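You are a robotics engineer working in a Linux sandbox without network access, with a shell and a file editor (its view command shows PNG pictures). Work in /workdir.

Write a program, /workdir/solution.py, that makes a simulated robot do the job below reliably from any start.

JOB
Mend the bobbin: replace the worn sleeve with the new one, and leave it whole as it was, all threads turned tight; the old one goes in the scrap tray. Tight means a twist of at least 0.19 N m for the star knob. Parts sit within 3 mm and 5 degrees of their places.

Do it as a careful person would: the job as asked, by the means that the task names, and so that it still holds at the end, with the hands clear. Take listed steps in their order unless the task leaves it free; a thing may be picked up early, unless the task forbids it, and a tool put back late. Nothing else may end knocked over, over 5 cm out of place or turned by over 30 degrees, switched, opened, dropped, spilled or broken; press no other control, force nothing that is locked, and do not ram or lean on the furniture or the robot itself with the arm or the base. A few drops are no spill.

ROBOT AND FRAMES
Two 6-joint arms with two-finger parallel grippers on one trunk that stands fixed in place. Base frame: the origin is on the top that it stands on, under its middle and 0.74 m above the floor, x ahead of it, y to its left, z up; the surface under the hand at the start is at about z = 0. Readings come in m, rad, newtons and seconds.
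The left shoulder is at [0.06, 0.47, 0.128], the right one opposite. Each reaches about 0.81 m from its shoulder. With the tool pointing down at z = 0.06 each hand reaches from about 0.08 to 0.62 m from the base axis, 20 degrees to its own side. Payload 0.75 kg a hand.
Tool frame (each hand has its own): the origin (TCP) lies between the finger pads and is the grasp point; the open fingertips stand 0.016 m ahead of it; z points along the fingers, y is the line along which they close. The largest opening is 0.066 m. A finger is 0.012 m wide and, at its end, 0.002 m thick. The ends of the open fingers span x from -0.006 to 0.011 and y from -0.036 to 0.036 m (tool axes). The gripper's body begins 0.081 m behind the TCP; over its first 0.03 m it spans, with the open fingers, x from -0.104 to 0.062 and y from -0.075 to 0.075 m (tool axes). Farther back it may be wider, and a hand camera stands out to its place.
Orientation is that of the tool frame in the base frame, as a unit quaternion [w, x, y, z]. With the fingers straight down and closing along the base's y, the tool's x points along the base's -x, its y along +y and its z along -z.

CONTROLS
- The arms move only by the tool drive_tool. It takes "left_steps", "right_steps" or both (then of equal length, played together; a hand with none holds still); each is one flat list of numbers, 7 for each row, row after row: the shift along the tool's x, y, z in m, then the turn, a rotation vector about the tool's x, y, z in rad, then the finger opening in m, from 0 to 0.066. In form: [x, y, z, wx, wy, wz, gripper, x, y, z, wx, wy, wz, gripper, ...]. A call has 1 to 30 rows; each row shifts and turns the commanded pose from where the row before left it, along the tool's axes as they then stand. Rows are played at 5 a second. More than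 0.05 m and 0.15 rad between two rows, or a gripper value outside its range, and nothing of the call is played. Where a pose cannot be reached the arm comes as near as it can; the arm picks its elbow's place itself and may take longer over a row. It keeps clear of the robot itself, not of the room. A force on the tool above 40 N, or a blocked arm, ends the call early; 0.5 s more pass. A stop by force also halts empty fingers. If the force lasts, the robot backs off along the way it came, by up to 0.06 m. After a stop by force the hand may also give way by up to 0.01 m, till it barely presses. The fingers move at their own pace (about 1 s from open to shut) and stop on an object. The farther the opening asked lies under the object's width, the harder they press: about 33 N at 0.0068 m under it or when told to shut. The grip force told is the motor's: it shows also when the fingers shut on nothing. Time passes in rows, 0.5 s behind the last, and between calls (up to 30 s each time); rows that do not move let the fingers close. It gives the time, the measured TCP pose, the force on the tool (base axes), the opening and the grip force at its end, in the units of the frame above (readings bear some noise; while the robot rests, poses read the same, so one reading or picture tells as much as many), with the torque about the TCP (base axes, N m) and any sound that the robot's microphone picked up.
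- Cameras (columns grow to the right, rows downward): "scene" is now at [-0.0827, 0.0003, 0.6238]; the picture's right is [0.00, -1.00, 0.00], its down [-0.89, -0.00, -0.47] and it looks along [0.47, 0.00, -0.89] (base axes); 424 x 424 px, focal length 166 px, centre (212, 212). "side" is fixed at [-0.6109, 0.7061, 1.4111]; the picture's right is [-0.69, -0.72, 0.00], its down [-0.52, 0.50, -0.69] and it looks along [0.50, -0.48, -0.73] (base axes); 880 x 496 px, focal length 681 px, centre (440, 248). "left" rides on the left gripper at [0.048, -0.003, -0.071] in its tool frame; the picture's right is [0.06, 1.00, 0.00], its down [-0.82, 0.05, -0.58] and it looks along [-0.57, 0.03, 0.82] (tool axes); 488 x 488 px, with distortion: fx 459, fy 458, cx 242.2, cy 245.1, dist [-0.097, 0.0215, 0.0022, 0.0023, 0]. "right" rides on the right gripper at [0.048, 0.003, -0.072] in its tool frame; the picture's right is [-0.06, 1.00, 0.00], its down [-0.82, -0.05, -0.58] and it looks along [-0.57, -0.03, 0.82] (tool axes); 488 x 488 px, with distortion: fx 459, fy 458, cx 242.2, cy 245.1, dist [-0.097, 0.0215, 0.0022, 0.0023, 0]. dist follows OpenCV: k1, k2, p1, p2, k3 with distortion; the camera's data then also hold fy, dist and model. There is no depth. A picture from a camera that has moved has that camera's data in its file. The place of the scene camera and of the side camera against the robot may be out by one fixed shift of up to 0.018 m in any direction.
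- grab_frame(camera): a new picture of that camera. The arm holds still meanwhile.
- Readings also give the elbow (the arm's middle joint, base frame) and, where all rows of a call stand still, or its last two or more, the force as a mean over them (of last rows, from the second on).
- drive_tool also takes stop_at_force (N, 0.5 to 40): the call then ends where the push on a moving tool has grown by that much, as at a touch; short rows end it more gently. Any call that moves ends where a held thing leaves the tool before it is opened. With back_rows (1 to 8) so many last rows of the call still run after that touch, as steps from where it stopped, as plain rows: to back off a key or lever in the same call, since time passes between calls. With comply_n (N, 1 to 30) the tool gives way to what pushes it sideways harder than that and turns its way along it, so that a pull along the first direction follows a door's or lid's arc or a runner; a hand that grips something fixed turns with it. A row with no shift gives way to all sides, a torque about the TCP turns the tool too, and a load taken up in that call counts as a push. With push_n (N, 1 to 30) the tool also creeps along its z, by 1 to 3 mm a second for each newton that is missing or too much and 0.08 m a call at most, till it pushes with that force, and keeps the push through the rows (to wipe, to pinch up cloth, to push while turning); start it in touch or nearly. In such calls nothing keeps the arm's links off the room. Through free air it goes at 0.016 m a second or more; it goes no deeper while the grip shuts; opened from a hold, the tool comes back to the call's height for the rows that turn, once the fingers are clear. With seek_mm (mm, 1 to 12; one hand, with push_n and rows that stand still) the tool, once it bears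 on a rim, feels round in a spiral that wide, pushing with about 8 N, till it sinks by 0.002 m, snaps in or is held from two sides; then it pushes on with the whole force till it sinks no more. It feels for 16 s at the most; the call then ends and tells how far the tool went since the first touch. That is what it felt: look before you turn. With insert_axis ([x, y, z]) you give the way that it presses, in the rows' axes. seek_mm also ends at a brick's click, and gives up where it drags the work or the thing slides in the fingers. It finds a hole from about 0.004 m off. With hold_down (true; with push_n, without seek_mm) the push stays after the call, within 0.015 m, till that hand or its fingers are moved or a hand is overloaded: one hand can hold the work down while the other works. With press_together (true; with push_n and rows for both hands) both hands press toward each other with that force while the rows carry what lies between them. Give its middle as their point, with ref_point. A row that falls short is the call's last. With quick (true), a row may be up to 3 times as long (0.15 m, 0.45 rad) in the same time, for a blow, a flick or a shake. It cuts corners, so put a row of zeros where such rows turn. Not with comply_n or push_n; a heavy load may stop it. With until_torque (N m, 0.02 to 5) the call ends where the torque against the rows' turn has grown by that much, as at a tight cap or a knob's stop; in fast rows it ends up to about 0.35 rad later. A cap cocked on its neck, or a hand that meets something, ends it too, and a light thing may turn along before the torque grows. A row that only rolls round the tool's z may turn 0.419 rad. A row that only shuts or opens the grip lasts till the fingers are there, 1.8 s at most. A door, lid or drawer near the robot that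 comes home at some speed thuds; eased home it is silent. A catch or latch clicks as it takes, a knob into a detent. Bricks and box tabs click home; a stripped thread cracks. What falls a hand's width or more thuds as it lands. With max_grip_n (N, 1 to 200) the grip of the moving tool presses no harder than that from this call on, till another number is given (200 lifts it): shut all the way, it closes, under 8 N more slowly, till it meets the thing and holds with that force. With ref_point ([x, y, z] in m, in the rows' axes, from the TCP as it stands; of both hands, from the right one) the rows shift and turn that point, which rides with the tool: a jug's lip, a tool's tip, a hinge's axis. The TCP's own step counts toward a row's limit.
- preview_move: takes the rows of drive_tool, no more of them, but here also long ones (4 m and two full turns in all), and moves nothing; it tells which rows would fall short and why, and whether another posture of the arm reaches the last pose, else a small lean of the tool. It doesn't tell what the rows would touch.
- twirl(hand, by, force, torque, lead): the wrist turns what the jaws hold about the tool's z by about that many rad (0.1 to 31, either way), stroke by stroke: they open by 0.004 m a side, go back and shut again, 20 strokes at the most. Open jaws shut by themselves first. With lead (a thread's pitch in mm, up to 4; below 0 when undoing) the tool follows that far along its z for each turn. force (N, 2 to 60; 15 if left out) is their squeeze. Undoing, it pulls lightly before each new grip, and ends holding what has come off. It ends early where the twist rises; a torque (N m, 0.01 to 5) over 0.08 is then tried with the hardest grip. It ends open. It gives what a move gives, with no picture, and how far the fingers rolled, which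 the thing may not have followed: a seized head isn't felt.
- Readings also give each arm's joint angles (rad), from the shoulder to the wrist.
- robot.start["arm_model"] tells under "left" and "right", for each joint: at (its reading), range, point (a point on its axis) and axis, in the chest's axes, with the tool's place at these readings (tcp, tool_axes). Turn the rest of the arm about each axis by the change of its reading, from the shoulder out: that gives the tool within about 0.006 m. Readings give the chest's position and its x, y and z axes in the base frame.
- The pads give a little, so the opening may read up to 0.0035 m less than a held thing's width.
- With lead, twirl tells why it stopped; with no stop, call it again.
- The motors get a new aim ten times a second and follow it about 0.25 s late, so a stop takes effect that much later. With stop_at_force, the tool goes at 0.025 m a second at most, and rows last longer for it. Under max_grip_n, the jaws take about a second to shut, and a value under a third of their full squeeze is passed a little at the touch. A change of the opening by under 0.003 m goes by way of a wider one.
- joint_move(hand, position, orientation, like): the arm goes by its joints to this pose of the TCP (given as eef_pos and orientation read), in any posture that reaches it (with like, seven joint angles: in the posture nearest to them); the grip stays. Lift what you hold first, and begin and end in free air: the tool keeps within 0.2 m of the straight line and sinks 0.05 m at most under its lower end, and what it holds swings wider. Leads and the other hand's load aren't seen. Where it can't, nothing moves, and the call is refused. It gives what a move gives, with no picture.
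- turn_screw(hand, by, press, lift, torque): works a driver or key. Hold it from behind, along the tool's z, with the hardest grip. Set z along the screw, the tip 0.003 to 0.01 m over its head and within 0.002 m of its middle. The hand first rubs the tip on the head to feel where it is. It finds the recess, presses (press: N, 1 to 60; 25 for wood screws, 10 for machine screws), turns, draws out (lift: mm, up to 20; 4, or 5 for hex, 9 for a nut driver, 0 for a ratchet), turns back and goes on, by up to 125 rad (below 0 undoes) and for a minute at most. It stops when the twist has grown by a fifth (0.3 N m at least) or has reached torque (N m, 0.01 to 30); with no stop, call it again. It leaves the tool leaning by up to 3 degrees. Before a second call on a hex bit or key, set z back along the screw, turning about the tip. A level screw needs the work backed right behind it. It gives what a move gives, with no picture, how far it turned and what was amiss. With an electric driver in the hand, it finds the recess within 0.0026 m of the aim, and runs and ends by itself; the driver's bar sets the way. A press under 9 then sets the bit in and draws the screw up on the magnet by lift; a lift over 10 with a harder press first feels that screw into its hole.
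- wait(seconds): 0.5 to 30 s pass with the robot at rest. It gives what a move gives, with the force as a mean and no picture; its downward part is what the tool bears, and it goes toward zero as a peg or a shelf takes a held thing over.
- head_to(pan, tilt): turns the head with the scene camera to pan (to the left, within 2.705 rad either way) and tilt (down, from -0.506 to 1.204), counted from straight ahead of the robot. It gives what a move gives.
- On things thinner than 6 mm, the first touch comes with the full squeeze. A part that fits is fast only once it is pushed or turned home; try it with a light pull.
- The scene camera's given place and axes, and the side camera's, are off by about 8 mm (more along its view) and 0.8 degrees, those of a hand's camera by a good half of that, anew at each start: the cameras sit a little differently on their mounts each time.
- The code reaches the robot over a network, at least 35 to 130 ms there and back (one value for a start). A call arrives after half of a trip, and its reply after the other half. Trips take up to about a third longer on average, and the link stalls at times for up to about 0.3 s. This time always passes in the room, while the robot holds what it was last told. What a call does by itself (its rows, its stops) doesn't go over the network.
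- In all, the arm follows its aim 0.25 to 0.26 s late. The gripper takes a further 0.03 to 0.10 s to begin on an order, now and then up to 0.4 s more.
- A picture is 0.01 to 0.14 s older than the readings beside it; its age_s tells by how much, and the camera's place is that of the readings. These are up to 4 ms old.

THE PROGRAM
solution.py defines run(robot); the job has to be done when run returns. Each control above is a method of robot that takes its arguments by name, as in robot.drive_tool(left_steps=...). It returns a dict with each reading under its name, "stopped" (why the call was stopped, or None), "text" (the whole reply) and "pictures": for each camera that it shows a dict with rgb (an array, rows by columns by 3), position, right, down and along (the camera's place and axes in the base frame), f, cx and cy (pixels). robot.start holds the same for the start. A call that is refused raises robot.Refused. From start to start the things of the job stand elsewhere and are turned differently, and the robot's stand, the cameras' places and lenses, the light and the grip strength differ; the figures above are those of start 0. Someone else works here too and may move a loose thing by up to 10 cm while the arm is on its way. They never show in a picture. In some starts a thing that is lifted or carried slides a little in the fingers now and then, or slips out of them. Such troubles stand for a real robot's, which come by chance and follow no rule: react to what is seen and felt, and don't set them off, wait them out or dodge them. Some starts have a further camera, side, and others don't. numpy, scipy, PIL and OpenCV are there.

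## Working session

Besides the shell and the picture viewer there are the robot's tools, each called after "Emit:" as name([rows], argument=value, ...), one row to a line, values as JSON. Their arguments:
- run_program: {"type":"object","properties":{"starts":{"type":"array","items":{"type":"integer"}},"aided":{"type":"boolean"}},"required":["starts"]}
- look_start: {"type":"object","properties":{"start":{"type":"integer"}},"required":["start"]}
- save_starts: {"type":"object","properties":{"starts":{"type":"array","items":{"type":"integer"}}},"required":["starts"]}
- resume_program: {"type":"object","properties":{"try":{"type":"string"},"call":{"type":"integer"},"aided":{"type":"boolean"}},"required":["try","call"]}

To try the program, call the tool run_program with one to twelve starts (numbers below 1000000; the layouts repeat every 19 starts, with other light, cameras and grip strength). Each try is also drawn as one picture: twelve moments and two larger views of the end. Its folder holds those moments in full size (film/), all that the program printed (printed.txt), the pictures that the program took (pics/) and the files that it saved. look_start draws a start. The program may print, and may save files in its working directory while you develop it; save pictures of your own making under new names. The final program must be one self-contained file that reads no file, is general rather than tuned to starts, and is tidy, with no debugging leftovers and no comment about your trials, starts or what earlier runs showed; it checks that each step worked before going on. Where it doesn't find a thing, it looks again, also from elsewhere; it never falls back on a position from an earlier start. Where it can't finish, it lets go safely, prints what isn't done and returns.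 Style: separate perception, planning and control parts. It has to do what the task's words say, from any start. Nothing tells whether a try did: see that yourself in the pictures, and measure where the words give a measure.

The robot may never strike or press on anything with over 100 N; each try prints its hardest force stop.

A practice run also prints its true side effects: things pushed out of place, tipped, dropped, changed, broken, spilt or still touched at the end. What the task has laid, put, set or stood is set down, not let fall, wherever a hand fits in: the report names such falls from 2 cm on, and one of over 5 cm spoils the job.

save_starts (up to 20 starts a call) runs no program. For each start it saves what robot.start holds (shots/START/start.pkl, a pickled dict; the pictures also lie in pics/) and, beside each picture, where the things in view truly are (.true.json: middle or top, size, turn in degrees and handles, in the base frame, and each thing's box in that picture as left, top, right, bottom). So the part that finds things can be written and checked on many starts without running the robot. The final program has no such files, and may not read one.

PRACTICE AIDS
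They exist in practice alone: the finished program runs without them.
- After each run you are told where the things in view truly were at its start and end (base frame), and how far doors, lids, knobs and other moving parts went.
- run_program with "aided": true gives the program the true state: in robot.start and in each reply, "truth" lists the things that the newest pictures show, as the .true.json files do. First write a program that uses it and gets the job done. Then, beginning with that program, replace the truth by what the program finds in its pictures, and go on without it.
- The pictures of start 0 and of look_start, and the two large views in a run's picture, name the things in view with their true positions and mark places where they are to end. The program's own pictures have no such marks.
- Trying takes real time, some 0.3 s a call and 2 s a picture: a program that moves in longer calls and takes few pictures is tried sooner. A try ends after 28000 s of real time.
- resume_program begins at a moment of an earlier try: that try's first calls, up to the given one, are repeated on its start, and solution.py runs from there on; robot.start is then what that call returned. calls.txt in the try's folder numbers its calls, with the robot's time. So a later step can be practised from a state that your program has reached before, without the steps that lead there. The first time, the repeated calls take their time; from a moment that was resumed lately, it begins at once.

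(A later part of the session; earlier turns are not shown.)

```bash
cd /workdir/dev; cat parts/p4_plan.py parts/p5_control.py
```

```text
# =================================================================================================
# Planning: postures and ways that keep clear
# =================================================================================================

FINGERS_DOWN = frame(np.diag([-1.0, 1.0, -1.0]))

# Balls (x, y, z, radius) that cover the hand, in the tool frame.
HAND_BALLS = np.array(
    [(x, side * y, z, r) for side in (-1, 1)
     for x, y, z, r in ((0.003, 0.032, 0.008, 0.009), (0, 0.036, -0.018, 0.016), (-0.006, 0.042, -0.05, 0.025))]
    + [(x, y, -0.108, 0.03) for x in (-0.078, -0.022, 0.036) for y in (-0.05, 0, 0.05)]
    + [(0.055, 0, -0.085, 0.025), (-0.045, 0, -0.145, 0.05), (0.02, 0, -0.145, 0.05)])

# Rounded boxes (half x, half y, corner radius, height) that cover each thing. The tray is hollow.
BULK = {'stand': ((*CLEATS[:2], 0, CLEATS[2]), (0, 0, COLLAR_R, STUD_TOP)), 'tray': ((*TRAY[:2], 0, TRAY[2]),),
        'worn': ((0, 0, SLEEVE_R, SLEEVE_H),), 'new': ((0, 0, SLEEVE_R, SLEEVE_H),),
        'knob': ((0, 0, FLANGE_R, KNOB_H),)}

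# How high on a thing the hand grips, and its tilts from the thing's axis, the best first.
# The first tilt for a sleeve lets the hand's camera look straight down the bore.
GRIPS = {'knob': (0.028, (0, 15, -15, 30, 45, 60)), 'worn': (SLEEVE_H - 0.018, (31, 42, 18, 52, 5))}
GRIPS['new'] = GRIPS['worn']

# The heights over a spot between which a thing is set down.
SET_DOWN = (0.05, 0)


def grip_pose(height, tilt=0.0):
    """The tool in a thing's frame. A tilt brings the hand's camera over the thing's axis."""
    return shift(z=height) @ FINGERS_DOWN @ frame(rot([0, np.radians(tilt), 0]))


def box_distance(points, half_x, half_y, radius, height, hollow=False):
    sides = abs(points[:, :2]) - [half_x, half_y]
    across = np.linalg.norm(sides.clip(0), axis=1) + sides.max(1).clip(None, 0) - radius
    gaps = np.c_[abs(across + 0.003) - 0.003 if hollow else across, abs(points[:, 2] - height / 2) - height / 2]
    return np.linalg.norm(gaps.clip(0), axis=1) + gaps.max(1).clip(None, 0)


class Planner:
    """Works in true joint angles, that is, with the believed errors added to the readings."""

    def __init__(self, belief):
        self.belief = belief
        self.leaflet = None
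        self.mast = np.c_[np.linspace((0, 0, 0.06), belief.pose('scene eye')[:3, 3] * [1.6, 1, 0.75], 14),
                          np.full(14, 0.03)]

    def joints(self, hand):
        return self.belief.joints[hand] + self.belief.error[hand]

    def balls(self, hand, joints):
        """Balls that cover an arm and what it holds."""
        tool, points, _ = self.belief.chain[hand].links(joints)
        links = np.vstack([np.linspace(points[2], points[k], 6) for k in (1, 4)])
        parts = [np.c_[apply(tool, HAND_BALLS[:, :3]), HAND_BALLS[:, 3]], np.c_[links, np.full(12, 0.05)]]
        for name in self.belief.children(hand):
            _, _, radius, height = BULK[name][0]
            rim = np.vstack([circle(8) * (radius - 0.005) + UP * z for z in (0.005, height / 2)])
            parts.append(np.c_[apply(tool @ self.belief.local[name], rim), np.full(len(rim), 0.005)])
        return np.vstack(parts)

    def known_balls(self, hands):
        """Balls round the robot, with these of its arms, and round the things whose places are known."""
        parts = [self.mast, [(0, 0, 0.03, 0.065)]] + [self.balls(hand, self.joints(hand)) for hand in hands]
        parts += [[(*chain.shoulder[:2], z, radius)] for chain in self.belief.chain.values()
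                  for z, radius in ((0, 0.115), (0.1, 0.08))]
        for name in self.belief.things():
            for half_x, half_y, radius, height in BULK[name]:
                spans = [np.linspace(low, high, int((high - low) / 0.012) + 1)
                         for low, high in ((-half_x, half_x), (-half_y, half_y), (0, height))]
                points = apply(self.belief.pose(name), np.stack(np.meshgrid(*spans), -1).reshape(-1, 3))
                parts.append(np.c_[points, np.full(len(points), radius + 0.01)])
        return np.vstack(parts)

    def room_distance(self, points, ignore=()):
        """How far the points are from the fixtures and from the things that stand about."""
        found = [box_distance(points, 0, 0, 0.05, 0.095),
                 (np.linalg.norm(points[:, None] - self.mast[:, :3], axis=2) - self.mast[:, 3]).min(1)]
        if self.leaflet is not None:
            x, y, z = apply(inv(self.leaflet), points).T
            face = (LEAFLET_LEAN * z - LEAFLET_H * x) / np.hypot(LEAFLET_LEAN, LEAFLET_H)
            gaps = np.c_[np.maximum(face, z - LEAFLET_H), abs(y) - LEAFLET_HALF]
            found.append(np.linalg.norm(gaps.clip(0), axis=1) + gaps.max(1).clip(None, 0) - 0.01)
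        for name in self.belief.things():
            if name not in ignore and self.belief.parent[name] not in HANDS:
                local = apply(inv(self.belief.pose(name)), points)
                found += [box_distance(local, *size, hollow=name == 'tray') for size in BULK[name]]
        return np.min(found, 0)

    def floor(self, place):
        """The height of what a thing rests on at a place."""
        for name, size, height in (('stand', CLEATS, PLATE[2]), ('tray', TRAY, TRAY_FLOOR)):
            if name in self.belief.local and (abs(apply(inv(self.belief.pose(name)), place))[:2] < size[:2]).all():
                return height
        return 0.0

    def clearance(self, hand, joints, ignore=()):
        """The smallest gap between the arm, with its load, and anything not to be ignored."""
        balls = self.balls(hand, joints)
        gaps = [self.room_distance(balls[:, :3], ignore) - balls[:, 3]]
        own = balls[:len(HAND_BALLS)]
        for chain in self.belief.chain.values():
            foot = own[:, :3] - chain.shoulder * [1, 1, 0]
            gaps += [box_distance(foot, 0, 0, *size) - own[:, 3] for size in ((0.105, 0.03), (0.065, 0.17))]
        if 'other arm' not in ignore:
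            other = HANDS[hand == 'left']
            others = self.balls(other, self.joints(other))
            gaps.append(np.linalg.norm(balls[:, None, :3] - others[:, :3], axis=2) - balls[:, 3:] - others[:, 3])
        if 'table' not in ignore:
            gaps.append(balls[:, 2] - balls[:, 3])
        return min(gap.min() for gap in gaps)

    def posture(self, hand, goal):
        """The elbow-up joint angles for a tool pose, or None."""
        chain = self.belief.chain[hand]
        seed = np.array([0, 0.2, 1.1, 0, 1.6, 0])
        wrist, ahead = (apply(pose, -0.2 * UP) - chain.shoulder for pose in (goal, chain.tool(seed)))
        seed[0] = (np.arctan2(wrist[1], wrist[0]) - np.arctan2(ahead[1], ahead[0])) * chain.axes[0, 2]
        tool, _, axes = chain.links(seed)
        seed[5] = heading(inv(tool) @ goal) * (axes[5] @ tool[:3, 2])
        joints = chain.solve(goal, seed)
        return None if joints is None else wrap(joints)

    def line(self, hand, goal, joints=None, step=0.01):
        """Postures along the straight way to a tool pose, or None where it is out of reach."""
        chain = self.belief.chain[hand]
        path = [self.joints(hand) if joints is None else joints]
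        first = chain.tool(path[0])
        way, turn = goal[:3, 3] - first[:3, 3], rotvec(first[:3, :3].T @ goal[:3, :3])
        count = int(max(np.linalg.norm(way) / step, np.linalg.norm(turn) / 0.25)) + 1
        for part in np.arange(1, count + 1) / count:
            path.append(chain.solve(frame(first[:3, :3] @ rot(turn * part), first[:3, 3] + way * part), path[-1]))
            if path[-1] is None or (path[-1] < chain.low).any() or (path[-1] > chain.high).any():
                return None
        return path[1:]

    def ease(self, hand, poses, ignore=()):
        """Rates a run of tool poses: 1 with ample room for joints and hand, 0 with none."""
        chain, joints, worst = self.belief.chain[hand], self.posture(hand, poses[0]), 1.0
        for pose in poses:
            joints = None if joints is None else chain.solve(pose, joints)
            if joints is None:
                return -np.inf
            over_table = apply(pose, HAND_BALLS[:, :3])[:, 2] - HAND_BALLS[:, 3]
            worst = min(worst, (chain.margin(joints) - 0.05) / 0.3, over_table.min() / 0.008)
            if worst > 0:
                worst = min(worst, self.clearance(hand, joints, (*ignore, 'table', 'other arm')) / 0.04)
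            if worst <= 0:
                break
        return worst

    def best(self, hand, runs, ignore=()):
        """The rating and the index of the best of some runs of tool poses. A short way counts a little."""
        options = [(-np.inf, 0, None)]
        for index, poses in enumerate(runs):
            rating = self.ease(hand, poses, ignore)
            if rating > 0:
                effort = np.abs(self.posture(hand, poses[0]) - self.joints(hand)).sum()
                options.append((rating - 0.03 * effort, rating, index))
        return max(options)[1:]

    def turn_to_suit(self, hand, base, grip, heights, ignore=()):
        """The rating and the frame, turned as best suits a hand that moves along its axis with this grip."""
        frames = [headed(base, angle) for angle in np.radians(np.arange(0, 360, 10))]
        rating, index = self.best(hand, [[pose @ shift(z=z) @ grip for z in heights] for pose in frames], ignore)
        return rating, None if index is None else frames[index]

    def approach(self, name, grip, height):
        """The tool pose at a height over a grip: along an upright thing's axis, else straight above."""
        pose = self.belief.pose(name)
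        return pose @ shift(z=height) @ grip if lean(pose) < 0.7 else shift(z=height) @ pose @ grip

    def choose_grip(self, hand, name, goal, heights, ignore=()):
        """The rating and the grip with which a hand can best take a thing and bring it to a goal."""
        pose, (height, tilts) = self.belief.pose(name), GRIPS[name]
        if lean(pose) > 0.7:
            angles = [np.arctan2(pose[2, 1], pose[2, 0])]
        else:
            angles = np.radians(np.arange(30, 360, 60) if name == 'knob' else np.arange(0, 360, 10))
        on_bobbin = self.belief.parent[name] == 'stand'
        best = 0, None
        for rank, tilt in enumerate(tilts):
            grips = [spin(angle) @ grip_pose(height, tilt) for angle in angles]
            runs = [[self.approach(name, grip, z) for z in (0.13 if on_bobbin else 0.07, 0)] for grip in grips]
            rating, index = self.best(hand, runs, (name, 'stand') if on_bobbin else (name,))
            if rating > 0:
                rating = min(rating, self.turn_to_suit(hand, goal, grips[index], heights, (name, *ignore))[0])
            if rating * 0.7 ** rank > best[0]:
                best = rating * 0.7 ** rank, grips[index]
            if best[0] > 0.7 ** (rank + 1):
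                break
        return best

    def free_spots(self, hands, name):
        """Places on the table, near the stand and well clear of all else, that these hands reach."""
        stand = self.belief.pose('stand')[:3, 3] * [1, 1, 0]
        spots = np.vstack([stand + circle(24) * radius for radius in (0.15, 0.18, 0.21, 0.25)])
        room = self.room_distance(spots + 0.01 * UP, ('stand', name))
        reach = [np.linalg.norm((spots - self.belief.chain[hand].shoulder)[:, :2], axis=1) for hand in hands]
        scores = (room.clip(None, 0.12) - 0.4 * np.max(abs(np.array(reach) - 0.38), 0)
                  - 0.2 * np.linalg.norm(spots - stand, axis=1))
        return [shift(*spots[index]) for index in np.argsort(-scores)
                if spots[index, 0] > 0.06 and room[index] > 0.05][:12]

    def vantage(self, hand, place):
        """A tool pose from which the hand's camera looks down on a place, or None."""
        inwards = unit((self.belief.chain[hand].shoulder + [0.3, 0, 0] - place) * [1, 1, 0])
        for offset in (0, 0.05, 0.1):
            base = shift(*place * [1, 1, 0] + inwards * offset)
            rating, turned = self.turn_to_suit(hand, base, grip_pose(0, 31), (0.19,))
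            if rating > 0.5:
                return turned @ grip_pose(0.19, 31)
        return None

    def route(self, hand, goal):
        """A clear way to a posture: up as little as needed, across by the joints, and down."""
        chain = self.belief.chain[hand]
        ends = [(joints, chain.tool(joints), self.clearance(hand, joints)) for joints in (self.joints(hand), goal)]

        def shortfall(joints):
            place = chain.tool(joints)[:3, 3]
            need = min(gap - 0.003 + 0.25 * np.linalg.norm(place - pose[:3, 3]) for _, pose, gap in ends)
            return min(need, 0.03) - self.clearance(hand, joints)

        best = np.inf, None
        for level in (0, 0.1, 0.14, 0.18, 0.22, 0.26, 0.3, 0.34):
            for inwards in (0, 0.06, 0.12):
                legs = []
                for joints, pose, _ in ends:
                    rise = max(0, level - pose[2, 3])
                    back = unit((chain.shoulder - pose[:3, 3]) * [1, 1, 0]) * inwards
                    first = self.line(hand, shift(z=min(rise, 0.05)) @ pose, joints, 0.02)
                    second = first and self.line(hand, shift(*back[:2], rise) @ pose, first[-1], 0.02)
                    legs.append(second and [joints] + first + second)
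                if not all(legs):
                    continue
                count = int(np.abs(legs[0][-1] - legs[1][-1]).max() / 0.08) + 2
                path = legs[0][1:] + list(np.linspace(legs[0][-1], legs[1][-1], count)[1:-1]) + legs[1][::-1]
                best = min(best, (max(map(shortfall, path)), path), key=lambda option: option[0])
                if best[0] <= 0:
                    return best[1]
        if best[0] > 0.018:
            raise Trouble(f'the {hand} hand has no clear way')
        return best[1]


# =================================================================================================
# Control: the soft arms, the fingers and the cameras
# =================================================================================================

class Arm:
    """Drives one arm. Its joints trail their command by a bias and by a slack against their motion."""

    SLACK = np.array([2, 9, 5, 2, 3, 1.5]) * 1e-3

    def __init__(self, robot, belief, planner, hand):
        self.robot, self.belief, self.planner, self.hand = robot, belief, planner, hand
        self.chain = belief.chain[hand]
        self.command = belief.joints[hand].copy()
        self.bias, self.sense = np.zeros(6), np.zeros(6)
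        self.width, self.unsent = WIDE_OPEN, np.eye(4)
        self.reply = robot.start

    def pose(self):
        return self.belief.pose(self.hand)

    def reading(self, name):
        return self.reply[f'{self.hand}_{name}']

    def take_in(self, reply):
        self.reply = reply
        w, x, y, z = self.reading('orientation')
        pose = frame(Rotation.from_quat([x, y, z, w]).as_matrix(), self.reading('eef_pos'))
        self.belief.read_tool(self.hand, pose, np.array(self.reading('joint angles'))[self.chain.moving])
        self.belief.opening[self.hand] = self.reading('opening')

    def anchor(self):
        """Sends the command as an absolute pose, so that it is known exactly. Needs free air."""
        pose, like = self.chain.tool(self.command), np.zeros(7)
        like[self.chain.moving] = self.command
        x, y, z, w = Rotation.from_matrix(pose[:3, :3]).as_quat().tolist()
        self.take_in(self.robot.joint_move(hand=self.hand, position=pose[:3, 3].tolist(),
                                           orientation=[w, x, y, z], like=like.tolist()))
        self.learn_bias()

    def play(self, rows, **options):
        """Plays the rows. Returns why they were stopped, or None."""
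        for first in range(0, len(rows), 30):
            steps = [float(value) for row in rows[first:first + 30] for value in row]
            self.take_in(self.robot.drive_tool(**{self.hand + '_steps': steps}, **options))
            if self.reply['stopped']:
                lead = 0 if 'measured' in self.reply['text'] else self.bias + self.SLACK * self.sense
                self.command = self.belief.joints[self.hand] + lead
                break
        return self.reply['stopped']

    def rows_to(self, command, pace, turn):
        first, last = self.chain.tool(self.command), self.chain.tool(command)
        count = int(max(np.linalg.norm(last[:3, 3] - first[:3, 3]) / pace,
                        np.abs(command - self.command).sum() / turn)) + 1
        poses = [self.chain.tool(joints) for joints in np.linspace(self.command, command, count + 1)]
        self.command = command.copy()
        return [self.row(inv(before) @ after) for before, after in zip(poses, poses[1:])]

    def row(self, step):
        """The row for a step of the tool. The robot takes four decimals; the rest goes into the next row."""
        step = self.unsent @ step
        six = np.round(np.r_[step[:3, 3], rotvec(step[:3, :3])], 4)
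        self.unsent = inv(twist(six)) @ step
        return [*six, self.width]

    def still(self, count):
        return [[0, 0, 0, 0, 0, 0, self.width]] * count

    def follow(self, path, free=True, pace=0.03, turn=0.14, **options):
        """Moves through true postures. Only a free move, touching nothing, teaches the bias."""
        rows, last = [], self.belief.joints[self.hand]
        for joints in path:
            wanted = joints - self.belief.error[self.hand]
            moved = abs(wanted - last) > 7e-4
            self.sense, last = np.where(moved, np.sign(wanted - last), self.sense), np.where(moved, wanted, last)
            rows += self.rows_to(wanted + self.bias + self.SLACK * self.sense, pace, turn)
        stopped = self.play(rows + self.still(2), **options)
        if free and not stopped:
            self.learn_bias()
        return stopped

    def learn_bias(self):
        self.bias = (self.command - self.belief.joints[self.hand] - self.SLACK * self.sense).clip(-0.06, 0.06)

    def nudge(self, offset):
        """Shifts the command a little, making no allowance for slack."""
        path = self.planner.line(self.hand, shift(*offset) @ self.pose())
        if path is None:
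            raise Trouble(f'the {self.hand} hand cannot reach')
        rows = self.rows_to(self.command + path[-1] - self.planner.joints(self.hand), 0.004, 0.14)
        self.expect_free(self.play(rows + self.still(1)))
        self.learn_bias()

    def slide(self, goal, step=0.01, **options):
        """Moves straight to a tool pose."""
        path = self.planner.line(self.hand, goal, step=step)
        if path is None:
            raise Trouble(f'the {self.hand} hand cannot reach')
        return self.follow(path, **options)

    def roll_sign(self):
        tool, _, axes = self.chain.links(self.command)
        return np.sign(axes[5] @ tool[:3, 2])

    def rolled(self):
        """The last joint's angle, counted about the tool's z axis."""
        return self.belief.joints[self.hand][5] * self.roll_sign()

    def roll(self, angle, pace=0.35, **options):
        """Turns the last joint alone, to an angle counted about the tool's z axis."""
        sign = self.roll_sign()
        change = angle - self.command[5] * sign
        count = int(abs(change) / pace) + 1
        step = round(change / count, 4)
        self.command[5] += count * step * sign
        self.sense[5] = np.sign(change) * sign
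        return self.play([[0, 0, 0, 0, 0, step, self.width]] * count + self.still(2), **options)

    def twist(self):
        """The torque with which the hand turns about its z axis."""
        return -np.dot(self.reading('ft_torque'), self.pose()[:3, 2])

    def settle(self, goal, across=0.001, height=0.003, tries=4):
        """Moves straight through free air and corrects until the tool is there."""
        for _ in range(tries):
            miss, turn = self.pose()[:3, 3] - goal[:3, 3], rotvec((inv(goal) @ self.pose())[:3, :3])
            if np.hypot(*miss[:2]) < across and abs(miss[2]) < height and np.linalg.norm(turn) < 8 * across:
                return
            self.expect_free(self.slide(goal))

    def travel(self, goal):
        """Moves to a tool pose by a clear way."""
        joints = self.planner.posture(self.hand, goal)
        if joints is None:
            raise Trouble(f'the {self.hand} hand cannot reach')
        self.expect_free(self.follow(self.planner.route(self.hand, joints)))

    def rise(self, height):
        """Moves straight up, if there is reach for it, so that the tool is at least this high."""
        path = self.planner.line(self.hand, shift(z=max(0.0, height - self.pose()[2, 3])) @ self.pose())
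        if path and self.pose()[2, 3] < height - 0.01:
            self.expect_free(self.follow(path, pace=0.02))

    def park(self):
        """Goes to wait high in front of its shoulder, out of the way and of the scene camera's view."""
        goal = shift(*self.chain.shoulder + [0.2, 0, 0.2]) @ FINGERS_DOWN
        if np.linalg.norm(self.pose()[:3, 3] - goal[:3, 3]) > 0.04:
            self.travel(goal)

    def expect_free(self, stopped):
        if stopped:
            raise Trouble(f'the {self.hand} hand was stopped: {stopped}')

    def fingers(self, width, force=25):
        self.width = width
        self.play(self.still(3), max_grip_n=force)
        return self.reading('opening')

    def look(self):
        view = View(self.robot.grab_frame(camera=self.hand)['pictures'][self.hand], self.hand)
        self.belief.read_tool(self.hand, view.given @ inv(self.belief.given_mount[self.hand]))
        return view

    def load(self):
        """The name of what the hand holds, or None."""
        return next(iter(self.belief.children(self.hand)), None)
```

```bash
cd /workdir/dev; cat hook.py wrap.py edit.py build.sh sh.sh; ls
```

```text
"""Development wrapper: logs calls, draws fits, compares with the truth, saves checkpoints."""
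import sys, os, pickle, time, builtins, traceback
sys.path.insert(0,'/workdir/dev')
import numpy as np, cv2
import core
from core import *
np.set_printoptions(precision=4,suppress=True,linewidth=200)
NAME={'stand':'bobbin stand','worn':'worn sleeve','new':'new sleeve','knob':'star knob','tray':'scrap tray'}
MID={'stand':0.0665,'worn':0.044,'new':0.044,'knob':0.016,'tray':0.0175}
S=type('S',(),{})(); S.n=0; S.f=None; S.truth={}; S.job=None; S.k=0; S.t=0; S.last=None
def log(*a): builtins.print(*a,file=S.f,flush=True)
class Proxy:
    def __init__(s,robot): s.r=robot; s.start=robot.start; s.Refused=robot.Refused
    def __getattr__(s,name):
        fn=getattr(s.r,name)
        def call(**kw):
            out=fn(**kw); S.n+=1; S.t=out.get('time_s',S.t)
            for t in out.get('truth') or []:
                if 'centre' in t: S.truth[t['name']]=t
            if name=='drive_tool':
                h='left' if 'left_steps' in kw else 'right'; rows=np.array(kw[h+'_steps']).reshape(-1,7)
                opt={k:v for k,v in kw.items() if not k.endswith('_steps')}
                log(f'[{S.n}] t={S.t} {h} rows {len(rows)} sum {(rows[:,:3].sum(0)*1e3).round(1)} roll {rows[:,5].sum():.2f} g {rows[-1,6]} {opt or ""} -> {out[h+"_eef_pos"]} j7 {out[h+"_joint angles"][6]} F {out[h+"_force"]} T {out[h+"_ft_torque"]} op {out[h+"_opening"]} {out[h+"_grasp_force"]}', out['stopped'] or '')
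            elif name!='grab_frame': log(f'[{S.n}] {name} {kw}')
            if name!='grab_frame':
                for l in out['text'].split('\n'):
                    if l and not l.startswith(('time_s','left','right','chest','head','truth')): log('      >>',l[:400])
            return out
        return call
def overlay(view,fit,text,scale=1.5):
    im=cv2.resize(np.clip(view.raw,0,255).astype(np.uint8)[:,:,::-1],None,fx=scale,fy=scale,interpolation=cv2.INTER_CUBIC).copy()
    if fit is not None:
        for p,w in zip(fit.samples.pixel,fit.weight):
            cv2.circle(im,tuple(int(v) for v in np.round(((p+.5)*scale-.5)*8)),10 if view.camera!='scene' else 4,(0,255,0) if w>.3 else (0,0,255),-1,cv2.LINE_AA,3)
    cv2.putText(im,text,(3,int(im.shape[0]-8)),0,.7,(0,255,255),2)
    return im
def report(b,names):
    for n in names:
        if n in NAME and n in b.local:
            T=b.pose(n); c=apply(T,UP*MID[n]); t=S.truth.get(NAME[n]); par=b.parent[n]; L=b.local[n]
            sd=np.sqrt(np.diag(b.cov[b.block[n],b.block[n]]))
            log(f'      {n}: {c} tilt {np.degrees(lean(T)):.2f} yaw {np.degrees(heading(T)):.0f}',f'| in {par}: {(L[:3,3]*1e3).round(1)} ax {L[:3,2].round(3)}' if par else '', f'| true {t["centre"]} tilt {t["tilt"]} yaw {t["yaw"]}' if t else '')
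def slim(view):
    import copy
    v=copy.copy(view); v.neutral=np.median((view.raw/np.maximum(view.rgb,1e-3)).reshape(-1,3),0); v.raw=cv2.imencode('.png',np.clip(view.raw+.5,0,255).astype(np.uint8))[1]; v.rgb=None; v.hidden=None; v.slopes=None; v.edge_maps=None
    return v
def unslim(f):
    b,v,names,slack=pickle.load(open(f,'rb')); v.raw=cv2.imdecode(v.raw,1).astype(np.float32); v.balance(v.neutral); v.hidden=np.zeros(v.raw.shape[:2],np.uint8)
    return b,v,names,slack
_match=Belief.match; _observe=Belief.observe
def match(self,view,names,slack):
    t0=time.time(); pre=pickle.dumps((self,slim(view),names,slack)) if KEEP else None
    fit=_match(self,view,names,slack); S.k+=1; S.last=fit
    txt=f'{S.n} {"+".join(names)} '+(f'{fit.support:.2f}' if fit else 'none')
    os.makedirs('fit',exist_ok=True); stem=f'fit/{S.n:03d}_{S.k:03d}_{"+".join(names)}'
    cv2.imwrite(stem+'.jpg',overlay(view,fit,txt))
    if KEEP: open(stem+'.pkl','wb').write(pre)
    if fit:
        x=fit.evidence[2].reshape(-1,6)
        log(f'   fit {view.camera} {txt} n={len(fit.weight)} each',[round(float(fit.weight[fit.samples.owner==i].mean()),2) if (fit.samples.owner==i).any() else None for i in range(len(names))],f'|u| {np.linalg.norm(fit.u):.1f}',' '.join(f'{(r[:3]*1e3).round(1)}{np.degrees(r[3:]).round(1)}' for r in x),f'{time.time()-t0:.2f}s')
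    else: log('   fit',view.camera,txt)
    return fit
def observe(self,view,*names,**kw):
    ok=_observe(self,view,*names,**kw); report(self,names)
    if not ok: log('      NOT SEEN')
    return ok
KEEP=True
Belief.match=match; Belief.observe=observe
_play=Arm.play
def play(self,rows,**o):
    before=self.belief.joints[self.hand].copy(); r=_play(self,rows,**o); j=self.belief.joints[self.hand]
    log('      lead',((self.command-j)*1e3).round(1).tolist(),'moved',((j-before)*1e3).round(1).tolist(),'sense',self.sense.astype(int).tolist(),'bias',(self.bias*1e3).round().tolist())
    return r
Arm.play=play
def rel(job,name):
    T=job.belief.pose(name,'stand'); t=S.truth.get(NAME[name]); s=S.truth.get(NAME['stand'])
    log(f'      REL {name} bottom {(T[:3,3]*1e3).round(1)} tilt {np.degrees(T[:2,2]).round(1)}', f'| true mid {(np.array(t["centre"])-np.r_[s["centre"][:2],MID[name]])*1e3} tilt {t["tilt"]}' if t and s else '')
def put_robot(job,r):
    job.robot=r; job.scout.robot=r
    for a in job.arms.values(): a.robot=r
def save(tag):
    job=S.job; robot=job.robot
    put_robot(job,None); pickle.dump((job,S.n,S.truth),open(f'ck_{tag}.pkl','wb')); put_robot(job,robot); log(f'=== checkpoint {tag} at call {S.n} t={S.t}')
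def begin(robot,resume=None):
    S.f=open('log.txt','w'); S.n=0; S.k=0; S.truth={}; S.step=0; robot=Proxy(robot)
    if resume:
        job,S.n,S.truth=pickle.load(open(resume,'rb')); put_robot(job,robot)
    else:
        pickle.dump(robot.start,open('start_copy.pkl','wb'))
        for t in robot.start.get('truth') or []:
            if 'centre' in t: S.truth[t['name']]=t
        job=Job(robot)
    S.job=job
    return job
def _print(*a):
    builtins.print(f'[call {S.n} t={S.t}]',*a); log('!!!',*a)
core.print=_print
_undone=Job.undone
def undone(self):
    out=[]
    for title,step in _undone(self):
        def go(title=title,step=step):
            S.step+=1; tag=f'{S.step:02d}_{title.replace(" ","_")}'; save(tag); t0=time.process_time()
            builtins.print(f'  step {tag} call {S.n} t={S.t}')
            try: step()
            except Trouble: log(traceback.format_exc()); raise
            finally: log(f'=== end {tag} cpu {time.process_time()-t0:.1f}')
        out.append((title,go))
    return out
Job.undone=undone
def traced(cls,name,fmt=None):
    fn=getattr(cls,name)
    def w(self,*a,**k):
        t0=time.process_time()
        txt=' '.join(x.hand if isinstance(x,Arm) else str(x[:3,3].round(3)) if isinstance(x,np.ndarray) and x.shape==(4,4) else str(x) if isinstance(x,(str,int,float,tuple)) else '' for x in a)
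        log(f'--> {name} {txt}')
        r=fn(self,*a,**k)
        if isinstance(r,(bool,float,np.floating,np.bool_)): log(f'<-- {name} = {r}')
        return r
    setattr(cls,name,w)
for n in 'study_bobbin spot identify inspect fell_back find'.split(): traced(Scout,n)
for n in 'take draw_off carry set_down set_aside fetch enter lower leave_on_bobbin'.split(): traced(Handler,n)
for n in 'reach grip release tighten'.split(): traced(Turner,n)
for n in 'travel park'.split(): traced(Arm,n)
traced(Job,'recover')
_watch=Handler.watch
def watch(self,arm):
    _watch(self,arm)
    if S.truth: rel(S.job,arm.load())
Handler.watch=watch
def finish(job):
    job.mend(); job.leave(); left=[t for t,_ in job.undone()]; errors(job); _print('END',left or 'done')
def errors(job):
    b=job.belief
    for h in HANDS:
        d=inv(b.given_mount[h])@b.local[h+' eye']; sd=np.sqrt(np.diag(b.cov))
        log('   ',h,'joint err deg',np.degrees(b.error[h]).round(2),'mount',(d[:3,3]*1e3).round(1),np.degrees(rotvec(d[:3,:3])).round(2),'sd',(sd[b.block[h+' eye']][:3]*1e3).round(1),'cam in tool',b.local[h+' eye'][:3,3],'bias',(job.arms[h].bias*1e3).round())
import sys; sys.path.insert(0,'/workdir/dev')
from hook import *
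def run(robot):
    finish(begin(robot))
def sub(p,a,b):
    p='/workdir/dev/parts/'+[f for f in __import__('os').listdir('/workdir/dev/parts') if f.startswith(p)][0]
    s=open(p).read(); assert s.count(a)==1,(p,s.count(a),a); open(p,'w').write(s.replace(a,b))
def between(p,a,z,b):
    p='/workdir/dev/parts/'+[f for f in __import__('os').listdir('/workdir/dev/parts') if f.startswith(p)][0]
    s=open(p).read(); assert s.count(a)==1,(p,s.count(a),a); i=s.index(a); j=s.index(z,i+1) if z else len(s); open(p,'w').write(s[:i]+b+s[j:])
#!/bin/sh
cd /workdir/dev && cat parts/p*.py > core.py
#!/bin/sh
# usage: sh.sh run firstcall lastcall
awk -v a=$2 -v z=$3 '/^\[[0-9]+\]/{n=substr($1,2,length($1)-2)+0} /^   fit /{n=$3+0} n>=a && n<=z' /workdir/runs/$1/log.txt | grep -v -E "lead \[|^  File|^    [a-z~^]|^Traceback|^ +[~^]+$|^$|--> park" | sed -E 's/ [0-9.]+s$//; s/ +/ /g' | cut -c1-${4:-230}
FG.json
G.json
__pycache__
build.sh
cal1.pkl
cal1.py
cal2.py
cal3.py
cal4.py
cal5.py
cal6.py
cal7.py
col.py
core.py
core_v1.py
edit.py
ex.py
geo0.py
hook.py
kin.py
mont.py
parts
parts_v1
parts_v2
pl.py
rel.sh
sag.py
sh.sh
sup.py
t1.py
t2.py
t3.py
t4.py
t5.py
t_cap.py
t_fit.py
t_m.py
t_s3.py
t_survey.py
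t_z.py
tw.py
vis.py
wrap.py
```

```bash
cd /workdir; ls runs/025_start100 runs/025_start100/film | head -40; cat runs/025_start100/printed.txt | tail -20; du -sh runs; df -h . | tail -1
```

```text
runs/025_start100:
calls.txt
film
film.png
pics
printed.txt
solution.py

runs/025_start100/film:
00_0s.png
01_21s.png
02_64s.png
03_93s.png
04_119s.png
05_150s.png
06_204s.png
07_265s.png
08_334s.png
09_429s.png
10_562s.png
11_672s.png
The bobbin is mended.
3.6G	runs
/dev/vda        252G  5.1G   77G   7% /
```

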